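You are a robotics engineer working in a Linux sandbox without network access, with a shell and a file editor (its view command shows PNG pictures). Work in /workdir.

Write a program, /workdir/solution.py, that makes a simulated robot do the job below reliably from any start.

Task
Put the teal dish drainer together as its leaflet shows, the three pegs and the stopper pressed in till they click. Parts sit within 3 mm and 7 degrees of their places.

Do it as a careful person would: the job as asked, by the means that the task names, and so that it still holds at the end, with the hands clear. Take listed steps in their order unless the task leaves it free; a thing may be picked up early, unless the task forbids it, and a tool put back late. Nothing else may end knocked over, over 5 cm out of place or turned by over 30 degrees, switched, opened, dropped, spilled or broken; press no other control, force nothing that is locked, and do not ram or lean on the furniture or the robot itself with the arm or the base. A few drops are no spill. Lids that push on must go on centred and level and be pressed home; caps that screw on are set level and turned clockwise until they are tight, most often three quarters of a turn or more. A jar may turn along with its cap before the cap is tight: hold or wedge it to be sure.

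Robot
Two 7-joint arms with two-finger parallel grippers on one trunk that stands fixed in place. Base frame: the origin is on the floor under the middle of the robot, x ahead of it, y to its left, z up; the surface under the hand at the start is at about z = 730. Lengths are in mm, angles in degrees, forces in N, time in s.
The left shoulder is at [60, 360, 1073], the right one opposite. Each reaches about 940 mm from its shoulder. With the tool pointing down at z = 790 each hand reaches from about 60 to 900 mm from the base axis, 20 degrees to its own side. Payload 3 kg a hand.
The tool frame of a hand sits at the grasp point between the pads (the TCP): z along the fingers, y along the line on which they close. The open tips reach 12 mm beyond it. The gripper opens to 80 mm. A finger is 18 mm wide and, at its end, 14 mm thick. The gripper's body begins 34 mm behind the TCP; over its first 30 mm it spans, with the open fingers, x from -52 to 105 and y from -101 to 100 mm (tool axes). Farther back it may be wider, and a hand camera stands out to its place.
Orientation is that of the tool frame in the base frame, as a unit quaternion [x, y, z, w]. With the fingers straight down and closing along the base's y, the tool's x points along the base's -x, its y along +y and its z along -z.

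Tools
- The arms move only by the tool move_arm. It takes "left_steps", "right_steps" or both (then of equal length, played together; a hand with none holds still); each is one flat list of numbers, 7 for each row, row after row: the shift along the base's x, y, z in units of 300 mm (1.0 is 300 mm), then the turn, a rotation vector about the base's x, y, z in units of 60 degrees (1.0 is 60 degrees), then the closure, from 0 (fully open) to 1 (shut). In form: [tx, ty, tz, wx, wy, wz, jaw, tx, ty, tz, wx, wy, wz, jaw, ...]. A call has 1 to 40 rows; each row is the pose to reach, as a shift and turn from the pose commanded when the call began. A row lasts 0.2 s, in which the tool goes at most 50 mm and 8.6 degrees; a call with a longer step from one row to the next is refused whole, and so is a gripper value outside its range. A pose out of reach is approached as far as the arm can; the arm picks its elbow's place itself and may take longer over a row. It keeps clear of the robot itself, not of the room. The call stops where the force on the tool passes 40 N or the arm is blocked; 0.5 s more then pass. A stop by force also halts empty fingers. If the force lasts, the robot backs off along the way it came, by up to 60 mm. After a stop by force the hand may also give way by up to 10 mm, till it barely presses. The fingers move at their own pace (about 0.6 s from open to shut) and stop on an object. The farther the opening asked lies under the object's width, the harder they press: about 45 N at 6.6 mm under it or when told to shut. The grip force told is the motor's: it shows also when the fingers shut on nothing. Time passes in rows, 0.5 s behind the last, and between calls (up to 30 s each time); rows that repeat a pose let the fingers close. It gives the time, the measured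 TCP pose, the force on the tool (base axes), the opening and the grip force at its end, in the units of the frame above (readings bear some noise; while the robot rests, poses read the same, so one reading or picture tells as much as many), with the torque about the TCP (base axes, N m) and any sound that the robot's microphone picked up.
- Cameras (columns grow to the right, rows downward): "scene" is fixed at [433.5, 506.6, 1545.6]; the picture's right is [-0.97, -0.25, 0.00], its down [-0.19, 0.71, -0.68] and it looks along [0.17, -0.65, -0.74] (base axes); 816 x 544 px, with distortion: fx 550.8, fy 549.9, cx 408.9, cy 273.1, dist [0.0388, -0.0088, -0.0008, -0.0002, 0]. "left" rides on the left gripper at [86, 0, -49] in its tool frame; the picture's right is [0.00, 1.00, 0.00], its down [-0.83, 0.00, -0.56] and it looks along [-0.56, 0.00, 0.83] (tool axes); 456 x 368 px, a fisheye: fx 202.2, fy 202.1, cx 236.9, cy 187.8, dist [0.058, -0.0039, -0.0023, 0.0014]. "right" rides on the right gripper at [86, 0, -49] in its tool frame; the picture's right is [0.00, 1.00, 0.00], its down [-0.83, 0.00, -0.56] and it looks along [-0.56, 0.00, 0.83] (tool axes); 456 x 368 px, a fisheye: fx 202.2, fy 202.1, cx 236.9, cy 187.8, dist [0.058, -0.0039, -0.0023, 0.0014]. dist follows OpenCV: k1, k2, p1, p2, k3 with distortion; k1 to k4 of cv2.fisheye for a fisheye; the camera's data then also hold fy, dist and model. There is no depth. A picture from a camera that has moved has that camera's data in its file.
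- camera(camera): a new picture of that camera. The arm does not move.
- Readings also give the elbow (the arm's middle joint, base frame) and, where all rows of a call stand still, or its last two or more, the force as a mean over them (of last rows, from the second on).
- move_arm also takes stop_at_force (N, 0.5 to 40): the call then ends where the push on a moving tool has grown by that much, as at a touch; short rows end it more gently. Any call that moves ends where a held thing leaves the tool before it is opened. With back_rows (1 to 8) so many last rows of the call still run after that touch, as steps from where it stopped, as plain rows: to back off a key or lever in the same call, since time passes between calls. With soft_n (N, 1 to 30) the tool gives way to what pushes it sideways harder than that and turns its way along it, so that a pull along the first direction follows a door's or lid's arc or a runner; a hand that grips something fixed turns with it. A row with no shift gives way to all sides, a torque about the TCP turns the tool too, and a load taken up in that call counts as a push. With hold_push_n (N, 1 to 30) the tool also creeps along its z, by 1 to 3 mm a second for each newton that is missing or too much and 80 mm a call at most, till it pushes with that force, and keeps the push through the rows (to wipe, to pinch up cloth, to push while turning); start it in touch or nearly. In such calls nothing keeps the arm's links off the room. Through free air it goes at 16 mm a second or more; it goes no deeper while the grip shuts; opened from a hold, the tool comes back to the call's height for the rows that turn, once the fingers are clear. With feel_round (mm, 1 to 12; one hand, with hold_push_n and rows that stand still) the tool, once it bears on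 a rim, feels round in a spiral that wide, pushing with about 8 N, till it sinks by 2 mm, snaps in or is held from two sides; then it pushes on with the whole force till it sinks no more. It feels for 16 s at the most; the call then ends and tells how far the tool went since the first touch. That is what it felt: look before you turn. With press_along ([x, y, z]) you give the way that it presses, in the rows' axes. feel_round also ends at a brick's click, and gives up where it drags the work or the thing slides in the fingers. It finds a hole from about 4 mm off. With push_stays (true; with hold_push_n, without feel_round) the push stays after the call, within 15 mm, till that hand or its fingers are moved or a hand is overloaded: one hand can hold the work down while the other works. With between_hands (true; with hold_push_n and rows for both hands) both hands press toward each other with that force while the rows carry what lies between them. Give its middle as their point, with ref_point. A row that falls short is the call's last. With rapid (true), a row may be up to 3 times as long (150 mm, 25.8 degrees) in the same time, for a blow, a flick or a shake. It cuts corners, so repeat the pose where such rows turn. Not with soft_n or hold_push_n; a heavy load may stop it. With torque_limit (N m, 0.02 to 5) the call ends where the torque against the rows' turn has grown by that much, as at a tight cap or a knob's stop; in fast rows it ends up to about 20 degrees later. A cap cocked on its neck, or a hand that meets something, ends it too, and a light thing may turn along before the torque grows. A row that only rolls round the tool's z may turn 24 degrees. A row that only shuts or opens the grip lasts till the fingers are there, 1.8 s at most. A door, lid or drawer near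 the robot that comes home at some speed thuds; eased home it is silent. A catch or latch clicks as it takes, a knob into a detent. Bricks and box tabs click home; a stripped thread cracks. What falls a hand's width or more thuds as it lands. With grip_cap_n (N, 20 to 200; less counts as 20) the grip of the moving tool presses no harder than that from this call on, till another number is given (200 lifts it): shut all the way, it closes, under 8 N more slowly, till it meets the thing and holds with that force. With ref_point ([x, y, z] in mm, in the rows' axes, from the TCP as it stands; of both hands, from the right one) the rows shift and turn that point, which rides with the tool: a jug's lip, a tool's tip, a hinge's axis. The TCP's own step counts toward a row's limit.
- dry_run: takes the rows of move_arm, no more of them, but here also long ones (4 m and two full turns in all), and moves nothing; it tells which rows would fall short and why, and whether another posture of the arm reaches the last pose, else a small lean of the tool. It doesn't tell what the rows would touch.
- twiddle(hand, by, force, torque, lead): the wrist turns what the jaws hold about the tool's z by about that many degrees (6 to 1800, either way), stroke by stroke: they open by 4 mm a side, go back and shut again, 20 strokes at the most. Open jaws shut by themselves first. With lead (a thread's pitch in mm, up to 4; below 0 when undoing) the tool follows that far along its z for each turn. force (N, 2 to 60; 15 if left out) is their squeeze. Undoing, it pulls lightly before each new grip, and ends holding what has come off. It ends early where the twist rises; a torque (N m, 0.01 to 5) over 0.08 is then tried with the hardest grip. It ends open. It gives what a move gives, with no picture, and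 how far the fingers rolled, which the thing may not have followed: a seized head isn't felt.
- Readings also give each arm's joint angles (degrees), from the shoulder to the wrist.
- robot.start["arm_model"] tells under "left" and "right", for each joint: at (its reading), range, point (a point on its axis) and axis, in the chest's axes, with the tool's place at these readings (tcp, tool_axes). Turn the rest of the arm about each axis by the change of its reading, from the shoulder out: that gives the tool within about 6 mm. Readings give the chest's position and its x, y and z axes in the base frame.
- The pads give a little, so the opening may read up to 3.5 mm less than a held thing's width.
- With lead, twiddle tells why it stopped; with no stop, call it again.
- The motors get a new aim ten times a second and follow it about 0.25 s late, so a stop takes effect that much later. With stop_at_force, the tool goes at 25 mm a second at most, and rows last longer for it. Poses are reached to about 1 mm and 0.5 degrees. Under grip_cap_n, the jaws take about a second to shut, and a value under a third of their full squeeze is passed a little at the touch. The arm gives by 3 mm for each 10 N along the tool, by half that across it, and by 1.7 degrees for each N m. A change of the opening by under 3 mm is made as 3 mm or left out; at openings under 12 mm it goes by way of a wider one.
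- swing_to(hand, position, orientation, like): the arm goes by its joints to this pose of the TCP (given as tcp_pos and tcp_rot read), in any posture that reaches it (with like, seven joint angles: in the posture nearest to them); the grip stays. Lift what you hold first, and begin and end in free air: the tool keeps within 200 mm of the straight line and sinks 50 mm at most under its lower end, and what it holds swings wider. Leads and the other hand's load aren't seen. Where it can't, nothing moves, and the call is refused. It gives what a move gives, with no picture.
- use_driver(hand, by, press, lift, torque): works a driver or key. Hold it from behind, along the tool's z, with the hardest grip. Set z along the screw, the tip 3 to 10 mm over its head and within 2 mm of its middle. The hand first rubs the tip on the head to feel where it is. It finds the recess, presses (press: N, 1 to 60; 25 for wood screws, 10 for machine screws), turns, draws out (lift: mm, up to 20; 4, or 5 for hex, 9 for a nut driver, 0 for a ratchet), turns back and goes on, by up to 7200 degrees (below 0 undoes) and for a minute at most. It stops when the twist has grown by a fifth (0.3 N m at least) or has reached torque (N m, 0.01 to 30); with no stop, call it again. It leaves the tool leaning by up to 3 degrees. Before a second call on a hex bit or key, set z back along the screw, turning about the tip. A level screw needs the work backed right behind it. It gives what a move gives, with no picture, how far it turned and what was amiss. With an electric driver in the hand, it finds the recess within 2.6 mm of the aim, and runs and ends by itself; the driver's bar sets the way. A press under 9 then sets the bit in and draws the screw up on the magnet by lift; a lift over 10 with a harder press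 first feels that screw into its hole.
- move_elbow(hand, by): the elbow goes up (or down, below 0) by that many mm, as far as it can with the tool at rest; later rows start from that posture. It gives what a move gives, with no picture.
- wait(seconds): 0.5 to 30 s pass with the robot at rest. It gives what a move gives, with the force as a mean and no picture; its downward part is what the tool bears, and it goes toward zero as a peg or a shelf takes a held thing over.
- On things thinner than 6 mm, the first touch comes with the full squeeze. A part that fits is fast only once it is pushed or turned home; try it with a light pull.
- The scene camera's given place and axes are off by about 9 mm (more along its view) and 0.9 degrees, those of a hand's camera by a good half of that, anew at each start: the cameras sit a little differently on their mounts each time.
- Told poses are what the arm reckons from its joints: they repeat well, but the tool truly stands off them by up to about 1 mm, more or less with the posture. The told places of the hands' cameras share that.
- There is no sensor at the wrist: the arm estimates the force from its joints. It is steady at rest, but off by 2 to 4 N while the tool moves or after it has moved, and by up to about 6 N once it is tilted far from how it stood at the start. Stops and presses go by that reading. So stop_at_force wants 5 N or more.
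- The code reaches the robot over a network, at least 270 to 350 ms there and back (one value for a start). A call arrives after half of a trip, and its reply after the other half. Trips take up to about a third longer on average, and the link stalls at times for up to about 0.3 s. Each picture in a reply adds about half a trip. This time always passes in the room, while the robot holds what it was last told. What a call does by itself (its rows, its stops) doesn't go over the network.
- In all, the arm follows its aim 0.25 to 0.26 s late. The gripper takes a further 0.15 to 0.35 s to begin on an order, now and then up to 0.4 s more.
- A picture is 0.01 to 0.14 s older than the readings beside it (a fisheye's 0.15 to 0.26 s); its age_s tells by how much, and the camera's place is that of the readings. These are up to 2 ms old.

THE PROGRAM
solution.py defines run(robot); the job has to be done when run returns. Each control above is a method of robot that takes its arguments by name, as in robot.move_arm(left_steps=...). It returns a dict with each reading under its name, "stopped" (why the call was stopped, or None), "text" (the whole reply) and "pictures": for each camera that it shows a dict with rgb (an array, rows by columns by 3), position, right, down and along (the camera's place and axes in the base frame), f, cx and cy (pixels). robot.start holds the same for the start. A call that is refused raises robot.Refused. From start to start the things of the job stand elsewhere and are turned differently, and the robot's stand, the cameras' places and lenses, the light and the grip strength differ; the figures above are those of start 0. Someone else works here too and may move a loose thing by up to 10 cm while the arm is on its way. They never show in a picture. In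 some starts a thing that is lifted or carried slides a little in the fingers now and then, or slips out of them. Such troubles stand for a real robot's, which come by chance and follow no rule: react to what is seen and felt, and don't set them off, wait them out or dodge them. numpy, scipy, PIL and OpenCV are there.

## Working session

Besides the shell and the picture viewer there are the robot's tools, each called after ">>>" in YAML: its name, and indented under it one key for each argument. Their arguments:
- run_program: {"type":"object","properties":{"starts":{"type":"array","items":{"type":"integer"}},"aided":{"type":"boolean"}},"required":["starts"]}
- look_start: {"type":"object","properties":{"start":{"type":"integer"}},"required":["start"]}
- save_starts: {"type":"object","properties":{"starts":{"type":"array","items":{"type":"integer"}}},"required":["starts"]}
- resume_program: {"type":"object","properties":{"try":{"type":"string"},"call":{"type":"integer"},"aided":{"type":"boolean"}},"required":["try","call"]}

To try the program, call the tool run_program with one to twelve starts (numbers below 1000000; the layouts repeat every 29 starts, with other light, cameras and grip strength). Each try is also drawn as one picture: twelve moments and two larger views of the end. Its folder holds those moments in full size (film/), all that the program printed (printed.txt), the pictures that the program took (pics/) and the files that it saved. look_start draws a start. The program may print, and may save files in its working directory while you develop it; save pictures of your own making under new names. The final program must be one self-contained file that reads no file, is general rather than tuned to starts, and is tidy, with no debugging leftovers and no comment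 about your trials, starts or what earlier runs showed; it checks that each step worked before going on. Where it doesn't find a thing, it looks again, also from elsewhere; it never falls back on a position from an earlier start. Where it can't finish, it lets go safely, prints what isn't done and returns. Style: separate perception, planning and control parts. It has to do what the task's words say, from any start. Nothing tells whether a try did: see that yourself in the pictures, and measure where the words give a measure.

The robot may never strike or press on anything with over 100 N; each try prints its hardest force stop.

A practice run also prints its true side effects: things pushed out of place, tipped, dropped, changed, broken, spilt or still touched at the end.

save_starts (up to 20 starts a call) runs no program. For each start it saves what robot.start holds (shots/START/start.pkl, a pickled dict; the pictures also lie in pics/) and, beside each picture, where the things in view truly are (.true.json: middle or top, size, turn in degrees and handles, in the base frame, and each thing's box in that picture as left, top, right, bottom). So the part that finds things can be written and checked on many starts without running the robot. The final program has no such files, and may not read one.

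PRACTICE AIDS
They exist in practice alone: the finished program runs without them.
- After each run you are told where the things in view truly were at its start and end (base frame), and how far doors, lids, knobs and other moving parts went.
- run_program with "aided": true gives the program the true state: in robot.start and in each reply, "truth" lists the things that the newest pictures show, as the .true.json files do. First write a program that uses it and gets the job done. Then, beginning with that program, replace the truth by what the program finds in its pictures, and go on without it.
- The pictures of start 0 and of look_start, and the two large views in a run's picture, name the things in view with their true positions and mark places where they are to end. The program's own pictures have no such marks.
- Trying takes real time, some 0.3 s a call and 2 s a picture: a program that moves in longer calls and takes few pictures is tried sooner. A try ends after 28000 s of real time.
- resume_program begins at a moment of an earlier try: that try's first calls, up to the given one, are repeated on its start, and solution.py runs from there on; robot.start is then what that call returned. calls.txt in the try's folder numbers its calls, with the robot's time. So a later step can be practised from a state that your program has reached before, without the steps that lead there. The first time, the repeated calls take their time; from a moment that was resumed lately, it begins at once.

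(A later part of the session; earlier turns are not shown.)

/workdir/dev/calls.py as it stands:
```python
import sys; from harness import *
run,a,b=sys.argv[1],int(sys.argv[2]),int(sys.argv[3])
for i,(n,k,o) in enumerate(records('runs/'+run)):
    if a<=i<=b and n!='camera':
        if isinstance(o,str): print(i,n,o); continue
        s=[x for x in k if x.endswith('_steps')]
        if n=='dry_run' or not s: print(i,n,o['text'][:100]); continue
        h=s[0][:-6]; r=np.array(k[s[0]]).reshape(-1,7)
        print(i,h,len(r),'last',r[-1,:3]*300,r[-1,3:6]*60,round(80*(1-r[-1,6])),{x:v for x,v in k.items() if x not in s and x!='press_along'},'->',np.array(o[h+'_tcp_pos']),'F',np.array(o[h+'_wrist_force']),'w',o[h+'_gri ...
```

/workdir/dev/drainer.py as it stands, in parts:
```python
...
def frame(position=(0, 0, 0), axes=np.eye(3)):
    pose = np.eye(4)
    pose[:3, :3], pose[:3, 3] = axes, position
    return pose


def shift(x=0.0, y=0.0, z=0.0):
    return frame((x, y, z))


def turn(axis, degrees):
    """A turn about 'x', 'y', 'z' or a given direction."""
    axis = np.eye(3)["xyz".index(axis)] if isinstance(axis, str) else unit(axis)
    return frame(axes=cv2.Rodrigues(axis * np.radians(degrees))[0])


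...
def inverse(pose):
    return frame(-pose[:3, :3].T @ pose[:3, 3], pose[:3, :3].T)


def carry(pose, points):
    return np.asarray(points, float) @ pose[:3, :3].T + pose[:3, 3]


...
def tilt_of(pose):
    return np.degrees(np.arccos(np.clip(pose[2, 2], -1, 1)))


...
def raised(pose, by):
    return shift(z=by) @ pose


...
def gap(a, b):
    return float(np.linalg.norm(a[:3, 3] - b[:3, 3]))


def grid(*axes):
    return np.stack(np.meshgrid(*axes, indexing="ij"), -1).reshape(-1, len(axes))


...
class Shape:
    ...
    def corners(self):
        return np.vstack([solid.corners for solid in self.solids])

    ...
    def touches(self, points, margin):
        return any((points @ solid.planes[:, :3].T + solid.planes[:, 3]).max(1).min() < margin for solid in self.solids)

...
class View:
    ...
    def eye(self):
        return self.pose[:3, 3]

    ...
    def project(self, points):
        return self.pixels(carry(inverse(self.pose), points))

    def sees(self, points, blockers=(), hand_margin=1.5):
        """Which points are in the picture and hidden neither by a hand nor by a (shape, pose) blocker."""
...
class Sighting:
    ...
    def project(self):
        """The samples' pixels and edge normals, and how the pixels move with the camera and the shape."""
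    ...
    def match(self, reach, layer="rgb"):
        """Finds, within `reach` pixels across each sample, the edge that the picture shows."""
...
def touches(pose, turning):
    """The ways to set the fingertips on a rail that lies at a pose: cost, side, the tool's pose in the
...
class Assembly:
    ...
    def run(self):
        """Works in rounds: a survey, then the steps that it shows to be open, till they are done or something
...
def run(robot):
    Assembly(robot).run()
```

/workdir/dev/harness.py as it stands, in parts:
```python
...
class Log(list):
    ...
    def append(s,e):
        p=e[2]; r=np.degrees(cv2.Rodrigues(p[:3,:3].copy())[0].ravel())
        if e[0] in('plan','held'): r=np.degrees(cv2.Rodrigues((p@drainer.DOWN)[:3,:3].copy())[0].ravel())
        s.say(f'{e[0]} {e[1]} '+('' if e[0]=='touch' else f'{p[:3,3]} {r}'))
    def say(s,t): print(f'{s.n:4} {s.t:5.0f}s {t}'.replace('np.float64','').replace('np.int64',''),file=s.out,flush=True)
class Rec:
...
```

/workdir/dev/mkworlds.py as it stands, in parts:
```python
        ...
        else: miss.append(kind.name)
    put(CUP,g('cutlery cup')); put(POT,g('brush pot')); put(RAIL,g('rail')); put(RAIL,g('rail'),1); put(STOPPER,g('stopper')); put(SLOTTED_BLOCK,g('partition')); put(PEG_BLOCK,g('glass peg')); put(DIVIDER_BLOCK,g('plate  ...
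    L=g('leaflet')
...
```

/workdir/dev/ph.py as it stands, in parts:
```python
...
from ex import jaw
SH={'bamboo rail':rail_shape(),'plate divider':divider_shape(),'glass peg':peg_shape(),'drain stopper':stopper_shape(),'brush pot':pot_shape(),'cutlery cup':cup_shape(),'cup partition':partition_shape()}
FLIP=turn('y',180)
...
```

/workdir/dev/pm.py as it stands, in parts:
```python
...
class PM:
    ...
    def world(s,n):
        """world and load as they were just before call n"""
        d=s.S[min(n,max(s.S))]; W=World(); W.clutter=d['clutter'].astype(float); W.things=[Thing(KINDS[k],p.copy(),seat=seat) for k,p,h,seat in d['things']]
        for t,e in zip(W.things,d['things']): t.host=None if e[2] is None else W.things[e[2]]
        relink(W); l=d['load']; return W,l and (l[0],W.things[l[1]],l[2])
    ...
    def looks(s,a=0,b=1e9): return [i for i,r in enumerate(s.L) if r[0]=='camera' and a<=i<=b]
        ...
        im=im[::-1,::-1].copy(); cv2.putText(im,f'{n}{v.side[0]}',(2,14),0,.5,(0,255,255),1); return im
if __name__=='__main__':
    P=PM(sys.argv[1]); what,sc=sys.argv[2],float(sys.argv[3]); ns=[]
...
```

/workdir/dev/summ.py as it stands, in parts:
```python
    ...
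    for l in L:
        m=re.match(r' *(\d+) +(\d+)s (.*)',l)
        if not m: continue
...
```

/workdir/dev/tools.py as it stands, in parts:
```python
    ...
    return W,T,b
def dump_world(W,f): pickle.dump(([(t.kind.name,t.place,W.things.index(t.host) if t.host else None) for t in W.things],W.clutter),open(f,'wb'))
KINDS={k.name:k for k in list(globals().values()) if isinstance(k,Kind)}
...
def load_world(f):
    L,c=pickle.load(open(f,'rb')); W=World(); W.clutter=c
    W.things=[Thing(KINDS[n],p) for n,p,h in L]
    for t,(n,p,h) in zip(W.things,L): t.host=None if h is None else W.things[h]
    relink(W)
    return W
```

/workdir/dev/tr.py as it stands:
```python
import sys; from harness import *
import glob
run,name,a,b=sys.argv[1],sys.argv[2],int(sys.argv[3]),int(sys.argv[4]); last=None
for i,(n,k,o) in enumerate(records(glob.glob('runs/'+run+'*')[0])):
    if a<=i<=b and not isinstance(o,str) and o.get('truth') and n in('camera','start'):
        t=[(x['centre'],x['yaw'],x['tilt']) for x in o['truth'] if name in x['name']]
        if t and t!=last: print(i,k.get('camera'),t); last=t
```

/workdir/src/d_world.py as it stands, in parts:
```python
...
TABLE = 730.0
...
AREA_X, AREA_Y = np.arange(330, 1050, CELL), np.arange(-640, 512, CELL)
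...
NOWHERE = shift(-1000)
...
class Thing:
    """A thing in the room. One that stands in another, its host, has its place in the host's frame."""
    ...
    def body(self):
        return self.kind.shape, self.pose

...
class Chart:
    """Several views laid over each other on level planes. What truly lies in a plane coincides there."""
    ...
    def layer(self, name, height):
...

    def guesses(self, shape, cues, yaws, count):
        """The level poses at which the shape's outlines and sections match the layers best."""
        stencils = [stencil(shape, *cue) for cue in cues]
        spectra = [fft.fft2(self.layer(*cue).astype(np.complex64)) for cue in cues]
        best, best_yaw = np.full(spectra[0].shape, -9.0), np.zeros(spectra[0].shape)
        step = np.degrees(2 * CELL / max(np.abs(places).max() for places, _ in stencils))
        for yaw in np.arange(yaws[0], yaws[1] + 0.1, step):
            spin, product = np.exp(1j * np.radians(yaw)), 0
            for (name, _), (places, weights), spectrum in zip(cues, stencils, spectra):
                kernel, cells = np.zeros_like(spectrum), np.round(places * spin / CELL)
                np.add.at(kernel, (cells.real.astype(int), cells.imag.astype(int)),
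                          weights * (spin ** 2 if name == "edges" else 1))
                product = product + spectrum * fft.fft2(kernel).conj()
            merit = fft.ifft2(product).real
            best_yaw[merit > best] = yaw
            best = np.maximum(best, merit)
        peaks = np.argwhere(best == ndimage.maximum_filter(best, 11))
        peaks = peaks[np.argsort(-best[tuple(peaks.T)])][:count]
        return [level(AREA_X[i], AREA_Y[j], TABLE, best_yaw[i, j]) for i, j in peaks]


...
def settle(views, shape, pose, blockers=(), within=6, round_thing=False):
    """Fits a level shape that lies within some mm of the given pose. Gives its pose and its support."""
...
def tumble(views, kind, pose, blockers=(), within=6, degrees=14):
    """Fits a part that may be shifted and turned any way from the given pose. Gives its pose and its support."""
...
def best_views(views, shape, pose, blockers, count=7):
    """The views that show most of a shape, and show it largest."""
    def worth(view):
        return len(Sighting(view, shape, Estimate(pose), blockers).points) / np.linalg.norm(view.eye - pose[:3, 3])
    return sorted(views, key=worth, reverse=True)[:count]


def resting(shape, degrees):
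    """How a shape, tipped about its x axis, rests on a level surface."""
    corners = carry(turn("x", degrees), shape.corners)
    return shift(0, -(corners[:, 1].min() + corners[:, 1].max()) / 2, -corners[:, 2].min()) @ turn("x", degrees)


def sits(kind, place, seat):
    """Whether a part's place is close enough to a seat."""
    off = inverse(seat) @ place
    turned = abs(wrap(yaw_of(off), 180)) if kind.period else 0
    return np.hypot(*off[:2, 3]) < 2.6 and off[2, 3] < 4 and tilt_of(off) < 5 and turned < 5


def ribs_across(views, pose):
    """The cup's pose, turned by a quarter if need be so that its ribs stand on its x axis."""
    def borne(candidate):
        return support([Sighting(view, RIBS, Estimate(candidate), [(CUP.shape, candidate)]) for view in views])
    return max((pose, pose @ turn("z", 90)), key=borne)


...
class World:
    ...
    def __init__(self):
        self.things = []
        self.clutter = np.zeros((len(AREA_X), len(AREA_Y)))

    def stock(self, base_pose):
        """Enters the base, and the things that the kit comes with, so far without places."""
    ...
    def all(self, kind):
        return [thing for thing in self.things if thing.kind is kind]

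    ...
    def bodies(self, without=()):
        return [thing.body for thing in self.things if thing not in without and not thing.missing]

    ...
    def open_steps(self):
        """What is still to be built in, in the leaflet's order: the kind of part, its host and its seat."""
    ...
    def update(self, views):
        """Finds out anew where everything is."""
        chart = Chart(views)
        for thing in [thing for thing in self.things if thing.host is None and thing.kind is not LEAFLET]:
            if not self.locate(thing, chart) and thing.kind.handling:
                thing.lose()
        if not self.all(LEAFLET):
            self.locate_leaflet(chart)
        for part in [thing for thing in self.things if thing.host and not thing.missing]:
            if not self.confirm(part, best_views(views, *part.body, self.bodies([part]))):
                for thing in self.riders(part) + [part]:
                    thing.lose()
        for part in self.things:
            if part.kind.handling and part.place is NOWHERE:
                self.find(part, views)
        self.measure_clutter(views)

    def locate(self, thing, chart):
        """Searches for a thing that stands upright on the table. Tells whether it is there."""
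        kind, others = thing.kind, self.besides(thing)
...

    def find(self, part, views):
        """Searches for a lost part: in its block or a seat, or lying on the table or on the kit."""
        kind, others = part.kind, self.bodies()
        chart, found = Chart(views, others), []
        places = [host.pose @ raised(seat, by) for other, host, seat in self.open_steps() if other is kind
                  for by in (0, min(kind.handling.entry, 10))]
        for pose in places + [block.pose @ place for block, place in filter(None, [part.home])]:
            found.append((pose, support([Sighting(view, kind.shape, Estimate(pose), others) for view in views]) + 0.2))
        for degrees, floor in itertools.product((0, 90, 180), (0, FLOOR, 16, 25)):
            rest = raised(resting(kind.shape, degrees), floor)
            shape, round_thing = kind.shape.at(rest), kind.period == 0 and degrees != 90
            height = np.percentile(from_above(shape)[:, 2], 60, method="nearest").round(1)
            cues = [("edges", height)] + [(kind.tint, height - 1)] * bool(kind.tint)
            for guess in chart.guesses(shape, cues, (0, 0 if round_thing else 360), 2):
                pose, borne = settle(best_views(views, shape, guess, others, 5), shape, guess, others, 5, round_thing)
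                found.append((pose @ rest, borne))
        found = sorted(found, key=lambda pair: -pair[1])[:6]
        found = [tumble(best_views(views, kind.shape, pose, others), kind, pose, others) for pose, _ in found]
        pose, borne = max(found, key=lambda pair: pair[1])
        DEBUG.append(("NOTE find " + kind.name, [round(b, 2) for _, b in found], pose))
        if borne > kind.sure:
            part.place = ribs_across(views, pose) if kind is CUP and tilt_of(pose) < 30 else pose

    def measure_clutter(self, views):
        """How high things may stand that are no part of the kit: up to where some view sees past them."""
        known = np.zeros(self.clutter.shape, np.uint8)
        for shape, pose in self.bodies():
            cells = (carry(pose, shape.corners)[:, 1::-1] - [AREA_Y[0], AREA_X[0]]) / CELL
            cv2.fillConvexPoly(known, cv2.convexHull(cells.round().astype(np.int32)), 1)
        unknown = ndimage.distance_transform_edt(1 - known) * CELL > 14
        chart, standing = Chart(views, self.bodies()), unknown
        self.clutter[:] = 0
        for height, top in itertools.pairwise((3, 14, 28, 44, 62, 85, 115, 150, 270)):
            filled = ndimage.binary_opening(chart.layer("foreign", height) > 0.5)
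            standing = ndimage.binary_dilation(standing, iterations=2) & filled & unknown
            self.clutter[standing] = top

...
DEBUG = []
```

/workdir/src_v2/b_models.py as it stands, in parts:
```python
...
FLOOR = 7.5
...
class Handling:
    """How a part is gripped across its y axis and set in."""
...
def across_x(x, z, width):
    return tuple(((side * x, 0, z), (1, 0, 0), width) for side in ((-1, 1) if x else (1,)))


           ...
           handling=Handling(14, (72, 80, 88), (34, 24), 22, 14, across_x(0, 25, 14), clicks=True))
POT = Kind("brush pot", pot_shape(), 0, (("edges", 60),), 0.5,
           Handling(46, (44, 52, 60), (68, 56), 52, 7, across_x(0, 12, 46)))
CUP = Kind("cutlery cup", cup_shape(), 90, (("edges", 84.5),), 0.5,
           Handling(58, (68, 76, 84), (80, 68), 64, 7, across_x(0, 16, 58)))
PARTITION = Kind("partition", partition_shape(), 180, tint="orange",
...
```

View /workdir/v/pm.png

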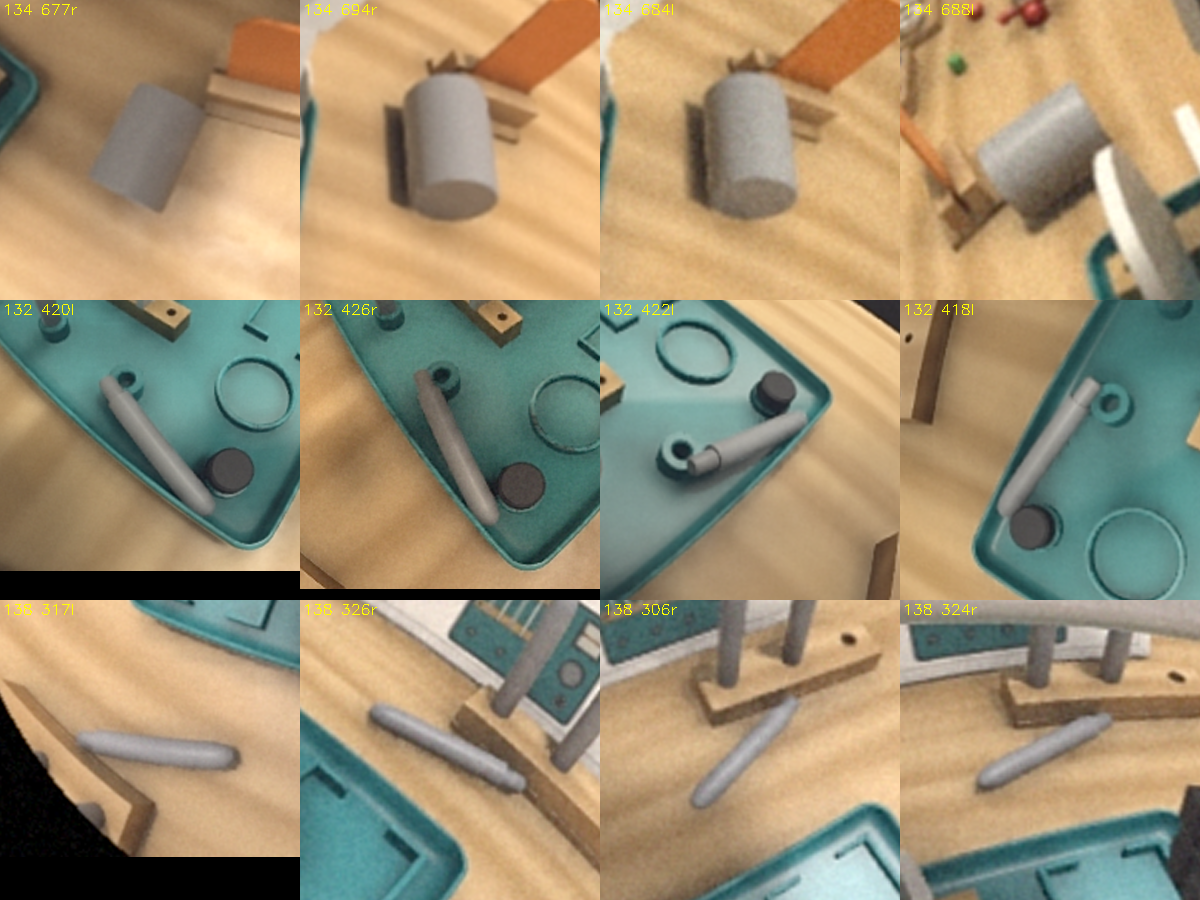

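```bash
cd /workdir && ./py dev/calls.py 023_start116 259 262 | cut -c1-190; ./py dev/calls.py 023_start116 309 312 | cut -c1-190; echo;  ./py dev/calls.py 023_start125 385 388 | cut -c1-190; ./py dev/calls.py 023_start125 479 482 | cut -c1-190; echo; ./py dev/calls.py 023_start120 232 235 | cut -c1-190;  ./py dev/calls.py 023_start134 248 251 | cut -c1-190; grep -E "^ *(38[0-9]) " runs/023_start125/dbg.txt | cut -c1-150;  grep -E "DRY" runs/023_start1{17,38}/dbg.txt | cut -c1-250 | head -5; ./py dev/pm.py 023_start125 divider 2.5 384
```

```text
259 right 7 last [ -1.1   0.4 -28.8] [ 0.1  0.1 -0.3] 28 {'stop_at_force': 7.0} -> [638.7  50.2 758.3] F [ 1.2  0.8 -0.2] w 27.9  
260 right 5 last [  0.5  -0.1 -18.2] [0.1 0.1 0.3] 28 {'stop_at_force': 7.0} -> [640.   50.2 742.4] F [-1.   2.   1.5] w 28.1  
261 right 5 last [0. 0. 0.] [0. 0. 0.] 0 {} -> [640.3  50.1 742.4] F [ 1.2  1.9 -1.2] w 8.8  stopped in row 1 (right hand): the force on the tool passed 
262 right 5 last [0. 0. 0.] [0. 0. 0.] 28 {} -> [640.4  50.2 742.4] F [ 1.4  2.2 -1. ] w 28.2  
309 right 7 last [ -1.5   0.4 -27.4] [-0.1 -0.1 -0.6] 28 {'stop_at_force': 7.0} -> [638.9  50.2 759.1] F [ 1.7  1.5 -0.5] w 28.1  
310 right 5 last [  0.2  -0.5 -18.8] [-0.1 -0.1  0. ] 28 {'stop_at_force': 7.0} -> [639.4  49.6 742.6] F [ 0.9  1.3 -0.6] w 28.1  stopped in row 5 (right hand): the force on the tool changed
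311 right 5 last [0. 0. 0.] [0. 0. 0.] 0 {} -> [639.4  49.5 742.7] F [ 0.8  1.  -0.7] w 4.4  
312 right 5 last [ 0.  0. 26.] [0. 0. 0.] 0 {} -> [639.3  49.1 768.2] F [ 1.3  0.  -2.8] w 4.4  

385 left 7 last [  1.1  -1.2 -29.1] [-0.  -0.3 -0.5] 28 {'stop_at_force': 7.0} -> [584.   20.6 785.1] F [ 0.4 -0.1 -0.6] w 28.0  
386 left 7 last [ -0.4   0.8 -27.1] [ 0.1  0.2 -0.1] 28 {'stop_at_force': 7.0} -> [583.3  22.4 758. ] F [-1.5 -0.3 -0.7] w 28.0  
387 left 5 last [0. 0. 0.] [0. 0. 0.] 0 {} -> [583.4  22.4 757.9] F [-0.8 -1.4 -0.6] w 19.8  
388 left 5 last [0. 0. 0.] [0. 0. 0.] 28 {} -> [583.4  22.5 757.9] F [-1.8 -0.7 -2.2] w 27.8  
479 left 7 last [  1.   -0.3 -27.7] [ 0.1 -0.1 -0.6] 28 {'stop_at_force': 7.0} -> [584.1  21.4 786.5] F [-1.1  0.5  0.6] w 28.2  
480 left 7 last [ -0.2   0.4 -28.5] [ 0.1 -0.1 -0.1] 28 {'stop_at_force': 7.0} -> [584.7  22.1 757.9] F [-1.3  0.7  1. ] w 28.2  
481 left 5 last [0. 0. 0.] [0. 0. 0.] 0 {} -> [583.9  22.6 758.1] F [-2.1  0.1  1.3] w 19.8  
482 left 5 last [0. 0. 0.] [0. 0. 0.] 28 {} -> [583.8  22.6 758.1] F [-1.4 -0.2  0.6] w 27.8  

232 left 7 last [  0.6   0.1 -28.6] [-0.   0.2  0.2] 28 {'stop_at_force': 7.0} -> [ 613.6 -127.   783.8] F [-2.5  0.2  0.4] w 27.7  
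233 left 5 last [ -0.2  -0.2 -18. ] [-0.2 -0.4  0.2] 28 {'stop_at_force': 7.0} -> [ 613.7 -127.4  767.6] F [-1.5 -2.3  5.1] w 27.6  
234 left 5 last [0. 0. 0.] [0. 0. 0.] 0 {} -> [ 613.  -127.   767.7] F [-1.7  0.   7.2] w 4.6  
235 left 5 last [ 0.  0. 26.] [0. 0. 0.] 0 {} -> [ 613.3 -127.2  791.8] F [-0.7 -0.4 -0.7] w 4.6  
248 left 7 last [ -1.   -0.3 -28. ] [ 0.2 -0.1 -0.4] 28 {'stop_at_force': 7.0} -> [556.8  30.5 780.6] F [-1.6  0.2 -0.7] w 28.3  
249 left 5 last [  0.4  -0.1 -19.8] [ 0.2 -0.2  0.1] 28 {'stop_at_force': 7.0} -> [557.9  29.6 762.9] F [-1.7  1.1  0.9] w 28.3  stopped in row 5 (left hand): the force on the tool changed 
250 left 5 last [0. 0. 0.] [0. 0. 0.] 0 {} -> [557.9  29.7 762.8] F [-1.8  1.4  0.1] w 4.7  
251 left 5 last [ 0.  0. 26.] [0. 0. 0.] 0 {} -> [557.5  30.4 788.4] F [-1.1  0.5 -1.4] w 4.7  
 381   938s plan ('RESCUE', 'left', (0.1)) [-40.    0.    3.5] [-65.1 -65.1 -71.9]
 384   978s track divider 0.69 [ 1.1 -0.7 -0. ] [-0.  -0.  -0.6]
 388   987s PRINT Looking again, as the fingers did not close on the divider.
```

```bash
cd /workdir && grep -E "^ *(138|139|14[0-9]|15[0-9]|16[0-5]|208) " runs/023_start117/dbg.txt | grep -E "rail|touch" | cut -c1-150;  ./py dev/tr.py 023_start117 rail 90 210 | cut -c1-120 | awk '!s[$3 $4 $5 $6 $7 $8 $9 $10]++'; grep -E "^ *(530|570) " runs/023_start120/dbg.txt | grep -E "part|par" | cut -c1-150
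```

```text
 138   341s rail [0.42, 0.25, 0.48, 0.24, 0.2] [751.5 397.2 730. ] [-0.   0.  90.4]
 138   341s rail [0.68, 0.51, 0.52, 0.43, 0.45, 0.68] [751.3 372.  730. ] [-0.  0. 91.]
 138   341s NOTE find rail [0.51, 0.49, 0.39, 0.54, 0.67, 0.72] [750.5 372.  731.3] [  0.8   0.1 -88.4]
 139   341s plan ('rail', 'left', (9.8)) [60.   0.  16.4] [ 0. 10.  0.]
 142   380s track rail 0.53 [0.1 0.7 0. ] [-0.   0.   0.1]
 155   413s touch ((-0.1), array([-0.1, -0.6])) 
 156   415s touch ('p', (-0.1)) 
 162   428s plan ('rail', 'left', (8.3)) [-60.    0.   16.4] [  15.7   -0.  -179.3]
 165   437s track rail 0.05 [4.1 4.6 0. ] [-0.   0.  -2.8]
 165   437s PRINT Looking again, as the rail is not where it was.
 208   535s rail [0.3, 0.37, 0.29, 0.33, 0.26, 0.19] [657.3  98.5 730. ] [-0.   0.  98.5]
 208   535s NOTE find rail [0.73, 0.57, 0.44, 0.49, 0.47, 0.42] [671.6  71.9 739.5] [64.5 73.9 76.3]
 208   535s PRINT Looking again, as no hand can get at the rail.
98 left [([750.0, 372.0, 739.0], 91.0, 0), ([660.0, 70.0, 759.0], -78.0, 0)]
151 left [([627.0, 88.0, 785.0], -87.0, 0), ([679.0, 73.0, 740.0], -82.0, 90)]
160 left [([626.0, 87.0, 746.0], -87.0, 0), ([679.0, 73.0, 740.0], -82.0, 90)]
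 530  1260s NOTE find partition [0.55, 0.65, 0.59, 0.33, 0.3, 0.23] [ 709.8 -133.4  753. ] [  17.5 -126.1 -123.9]
 530  1260s PRINT Looking again, as no hand can get at the partition.
 570  1374s NOTE find partition [0.61, 0.54, 0.57, 0.34, 0.35, 0.79] [ 601.4 -243.2  735.4] [ 33.8 100.7 126.6]
```

```bash
cd /workdir && python3 - <<'E'
def sub(f,a,b,n=1):
    t=open('src/'+f).read(); assert t.count(a)==n,(f,a,t.count(a)); open('src/'+f,'w').write(t.replace(a,b))
t=open('src/d_world.py').read()
a=t.index('    def find(self, part, views):'); b=t.index('    def measure_clutter')
t=t[:a]+'''    def find(self, part, views):
        """Searches for a lost part: in its block or a seat, or lying on the table or on the kit."""
        kind, others = part.kind, self.bodies()
        chart = Chart(views, others)

        def fitted(pose):
            return tumble(best_views(views, kind.shape, pose, others), kind, pose, others)

        places = [host.pose @ raised(seat, by) for other, host, seat in self.open_steps() if other is kind
                  for by in (0, min(kind.handling.entry, 10))]
        places += [block.pose @ place for block, place in filter(None, [part.home])]
        found = [(pose, borne) for place in places for pose, borne in [fitted(place)] if gap(pose, place) < 7]
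        if kind.tint:
            guesses = [pose for spot in chart.spots(kind.tint, self.scenery) for pose in embed(chart, kind, spot)]
        else:
            guesses = lying(chart, kind)
        found += [(pose, borne) for pose, borne in map(fitted, guesses) if not sunk(kind.shape, pose, others)]
        found = [(pose, borne * tint_share(views, kind, pose, others)) for pose, borne in found]
        pose, borne = max(found, key=lambda pair: pair[1], default=(None, 0))
        DEBUG.append(("NOTE find " + kind.name, [round(b, 2) for _, b in found], pose if found else np.eye(4)))
        if borne > kind.sure - 0.1:
            part.place = ribs_across(views, pose) if kind is CUP else pose

'''+t[b:]
t=t.replace('''def sits(kind, place, seat):''','''def lying(chart, kind):
    """Poses at which a bar, on any of its faces and at any height, matches the edges in a chart."""
    found = []
    for degrees, floor in itertools.product((0, 90), (0, FLOOR, 14, 20, 26)):
        rest = raised(resting(kind.shape, degrees), floor)
        shape = kind.shape.at(rest)
        for guess in chart.guesses(shape, [("edges", shape.corners[:, 2].max().round())], (0, 180), 3):
            views = best_views(chart.views, shape, guess, chart.blockers, 5)
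            pose, borne = settle(views, shape, guess, chart.blockers, 5)
            found.append((pose @ rest, borne * (not sunk(shape, pose, chart.blockers))))
    return [pose for pose, _ in sorted(found, key=lambda pair: -pair[1])[:6]]


def embed(chart, kind, spot, count=3):
    """Poses near a spot, turned any way, at which a part lies most wholly within what all views show in its tint."""
    middle, random = shift(z=kind.height / 2), np.random.default_rng(0)
    skin = random.permutation(carry(inverse(middle), kind.shape.skin))[:100]
    size = np.linalg.norm(skin, axis=1).max()
    step = size / 20
    cells = grid(np.arange(64), np.arange(64), np.arange(64))
    corner = spot - 32 * step
    views = best_views(chart.views, kind.shape, frame(spot), chart.blockers, 10)
    volume = tinted(views, kind.tint, corner + step * cells, chart.blockers) ** 2 * (corner[2] + step * cells[:, 2] > TABLE)

    def merit(places, turns):
        at = places[:, None] + skin @ turns.as_matrix().transpose(0, 2, 1) / step
        return ndimage.map_coordinates(volume.reshape(64, 64, 64), at.transpose(2, 0, 1), order=1).mean(1)

    places = random.choice(cells, 20000, p=(volume ** 3 + 1e-9) / (volume ** 3 + 1e-9).sum()).astype(float)
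    turns = Rotation.random(len(places), random)
    best = np.argsort(-merit(places, turns))[:150]
    for spread in np.geomspace(2, 0.3, 6):
        places = np.repeat(places[best], 30, axis=0) + random.normal(0, spread, (4500, 3))
        turns = Rotation.from_rotvec(random.normal(0, spread / 14, (4500, 3))) * turns[np.repeat(best, 30)]
        merits = merit(places, turns)
        best = merits.reshape(150, 30).argmax(1) + 30 * np.arange(150)
    poses = []
    for k in sorted(best, key=lambda k: -merits[k]):
        pose = frame(corner + step * places[k], turns[k].as_matrix())
        if merits[k] > 0.4 and all(abs(pose[:3, 2] @ kept[:3, 2]) < 0.93 for kept in poses):
            poses.append(pose)
    DEBUG.append(("embed", np.round([merits.max()], 2), frame(spot)))
    return [pose @ turn("x", flip) @ inverse(middle) for pose in poses[:count] for flip in (0, 180)]


def tinted(views, tint, points, blockers):
    """For each point, the share of the views that show it in a tint, out of those that could see it."""
    total, count = 0, 0.2
    for view in views:
        seen = view.sees(points, blockers)
        total += seen * ndimage.map_coordinates(getattr(view, tint), view.project(points).T[::-1], order=1)
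        count += seen
    return total / count


def tint_share(views, kind, pose, blockers):
    """How much of a part at a pose shows in its tint."""
    shares = tinted(views, kind.tint, carry(pose, kind.shape.skin), blockers) if kind.tint else np.ones(1)
    return min(1.0, np.percentile(shares, 60) / 0.7)


def sunk(shape, pose, bodies):
    """Whether a shape would reach well into the table or into one of the (shape, pose) bodies."""
    points = carry(pose, shape.skin)
    return points[:, 2].min() < TABLE - 4 or any(body.touches(carry(inverse(at), points), -4) for body, at in bodies)


def sits(kind, place, seat):''')
t=t.replace('''    def guesses(self, shape, cues, yaws, count):''','''    def spots(self, tint, barred, count=3):
        """The middles of the largest patches of a tint, outside the barred cells."""
        heights = np.array([4, 12, 22, 34, 50, 70, 90])
        filled = np.dstack([ndimage.binary_opening(self.layer(tint, z) > 0.65) & ~barred for z in heights])
        labels = ndimage.label(filled)[0]
        largest = np.argsort(-np.bincount(labels.ravel())[1:])[:count] + 1
        cells = [np.nonzero(labels == label) for label in largest]
        return [np.array([AREA_X[i].mean(), AREA_Y[j].mean(), TABLE + heights[k].mean()]) for i, j, k in cells]

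    def guesses(self, shape, cues, yaws, count):''')
t=t.replace('''        self.clutter = np.zeros((len(AREA_X), len(AREA_Y)))
''','''        self.clutter = np.zeros((len(AREA_X), len(AREA_Y)))
        self.scenery = self.clutter > 0     # where there was clutter from the first
''')
t=t.replace('''        self.measure_clutter(views)
''','''        self.measure_clutter(views)
        if not self.scenery.any():
            self.scenery = ndimage.binary_dilation(self.clutter > 0, iterations=6)
''')
open('src/d_world.py','w').write(t)
sub('b_models.py','''Handling(46, (44, 52, 60), (68, 56), 52, 7, across_x(0, 12, 46)))''','''Handling(46, (44, 52, 60), (68, 56), 52, 7, across_x(0, 12, 46)), "grey")''')
sub('b_models.py','''Handling(58, (68, 76, 84), (80, 68), 64, 7, across_x(0, 16, 58)))''','''Handling(58, (68, 76, 84), (80, 68), 64, 7, across_x(0, 16, 58)), "grey")''')
E
python3 build.py
cat > dev/t_find.py <<'E'
"""t_find.py RUN... : redo every survey that followed a drop, and compare with the truth"""
from pm import *
import re,copy
NAMES={'stopper':'drain stopper','rail':'bamboo rail','divider':'plate divider','peg':'glass peg','brush pot':'brush pot','cutlery cup':'cutlery cup','partition':'cup partition'}
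class Q(list):
    pass
def surveys(P):
    L=open(P.run+'/dbg.txt').read().split('\n'); out=[]; last=0
    for l in L:
        m=re.match(r' *(\d+) +(\d+)s (.*)',l)
        if m and m[3].startswith('PRINT'): last=int(m[1])
        if m and m[3].startswith('base ['): out.append((last,int(m[1])))
    return out
def redo(P,a,b,first):
    W,_=P.world(b); W.scenery=ndimage.binary_dilation(P.world(first+1)[0].clutter>0,iterations=6)
    V=[P.view(n) for n in P.looks(a+1,b)][-18:]; lost=[t for t in W.things if t.place is NOWHERE or t.stray]
    return W,V,lost
if __name__=='__main__':
  for arg in sys.argv[1:]:
    run,*sel=arg.split(':'); P=PM(run); S=surveys(P); drainer.DEBUG=D=[]
    for a,b in S[1:]:
        if sel and str(b) not in sel: continue
        W,V,lost=redo(P,a,b,S[0][1])
        if not lost: continue
        t0=time.time(); del D[:]; W.update(V); o=f'{run[-3:]}:{b} '
        for t in lost:
            T={(tuple(x['centre']),x['tilt']) for n in P.looks(a+1,b) for x in P.L[n][2].get('truth') or [] if x['name']==NAMES[t.kind.name]}
            c=carry(t.pose,(0,0,t.kind.height/2)); tr=min(T,key=lambda e:np.linalg.norm(c-e[0]),default=None)
            o+=f"{t.kind.name} {'MISSING' if t.missing else c.round()} tilt {tilt_of(t.pose):.0f} true {tr} "
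        o+=str([(e[1][0],*e[2][:2,3].round()) for e in D if e[0]=='embed'])+str([sorted(e[1])[::-1][:5] for e in D if 'find' in e[0]])
        print(o.replace('np.float64','').replace('.0,',',').replace('.0)',')').replace('0.','.'),f'{time.time()-t0:.0f}s',flush=True); dump_world(W,f'worlds/f{run[:3]}_{run[-3:]}_{b}.pkl')
E
python3 - <<'E'
t=open('/workdir/dev/tools.py').read()
t=t.replace("W.things.index(t.host) if t.host else None) for t in W.things],W.clutter)","W.things.index(t.host) if t.host else None,t.seat) for t in W.things],W.clutter)")
t=t.replace("""    W.things=[Thing(KINDS[n],p) for n,p,h in L]
    for t,(n,p,h) in zip(W.things,L): t.host=None if h is None else W.things[h]""","""    W.things=[Thing(KINDS[e[0]],e[1],seat=e[3] if len(e)>3 else None) for e in L]
    for t,e in zip(W.things,L): t.host=None if e[2] is None else W.things[e[2]]""")
open('/workdir/dev/tools.py','w').write(t)
E
export OMP_NUM_THREADS=1; (timeout 560 ./py dev/t_find.py 023_start121:103:150:239 023_start134:242:461 023_start117:138:208 > /tmp/a.txt 2>&1 &  timeout 560 ./py dev/t_find.py 023_start132:437:475 023_start138:330:371 023_start120:226:530 023_start125:143:379 > /tmp/b.txt 2>&1; wait); cat /tmp/a.txt /tmp/b.txt
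```

```text
121:103 stopper MISSING tilt 0 true ((551, -29, 748), 59) [((.95), (905), (80)), ((.92), (1007), (-396)), ((.84), (484), (-251))][[.41, .39, .39, .36, .35]] 67s
121:150 stopper [895. -64. 817.] tilt 26 true ((551, -29, 748), 59) [((.88), (904), (-67)), ((.92), (1009), (391)), ((.83), (489), (-260))][[.51, .44, .43, .42, .36]] 68s
121:239 stopper MISSING tilt 0 true ((551, -29, 748), 59) [((.93), (906), (82)), ((.92), (1007), (-397)), ((.84), (484), (-251))][[.42, .38, .35, .35, .33]] 71s
134:242 divider MISSING tilt 0 true ((510, 112, 778), 0) [((.95), (874), (-65)), ((.95), (1010), (-447)), ((.96), (1007), (266))][[.27, .25, .25, .24, .2]] 83s
134:461 brush pot MISSING tilt 0 true ((687, -327, 753), 90) [((.96), (874), (-47)), ((.93), (973), (447)), ((.93), (974), (-541))][[.29, .29, .28, .27, .27]] 69s
117:138 rail [66.  7. 759.] tilt 1 true ((660, 70, 759), 0) [][[.75, .57, .57, .57, .55]] 57s
132:437 peg [ 927. -575.  797.] tilt 153 true ((650, 15, 785), 0) [((.96), (877), (-17)), ((.94), (1002), (426)), ((.94), (976), (-512))][[.5, .43, .4, .33, .31]] 66s
132:475 peg MISSING tilt 0 true ((473, 66, 750), 99) [((.96), (880), (-16)), ((.95), (1008), (361)), ((.94), (987), (-394))][[.39, .38, .38, .36, .36]] 69s
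138:330 peg MISSING tilt 0 true ((800, -134, 737), 90) [((.96), (877), (-29)), ((.95), (1008), (273)), ((.94), (1000), (-426))][[.32, .24, .22, .18, .17]] 72s
138:371 peg MISSING tilt 0 true ((800, -134, 737), 90) [((.96), (878), (-17)), ((.95), (1006), (-308)), ((.94), (1009), (417))][[.39, .36, .28, .26, .14]] 80s
120:226 divider [648. -85. 758.] tilt 91 true ((649, -84, 758), 90) [((.94), (909), (36)), ((.95), (1006), (-431)), ((.82), (657), (-85))][[.75, .31, .31, .27, .25]] 82s
120:530 partition [ 625. -20.  745.] tilt 79 true ((626, -200, 744), 79) [((.78), (625), (-197)), ((.31), (773), (-514)), ((.31), (633), (-533))][[.79, .79, .7, .7, .61]] 61s
125:143 stopper [502. -58. 748.] tilt 1 true ((503, -58, 747), 0) [((.96), (878), (28)), ((.95), (1006), (-279)), ((.88), (941), (-487))][[(.69), (.69), .35, .35, .34]] 75s
```

```bash
cd /workdir; ls; wc -l src/*
```

```text
build.py
dev
pics
py
runs
shots
solution.py
src
src_v1
src_v2
start0
v
worlds
   285 src/a_head.py
   214 src/b_models.py
   229 src/c_vision.py
   463 src/d_world.py
   468 src/e_plan.py
   115 src/f_rig.py
   414 src/g_job.py
  2188 total
```

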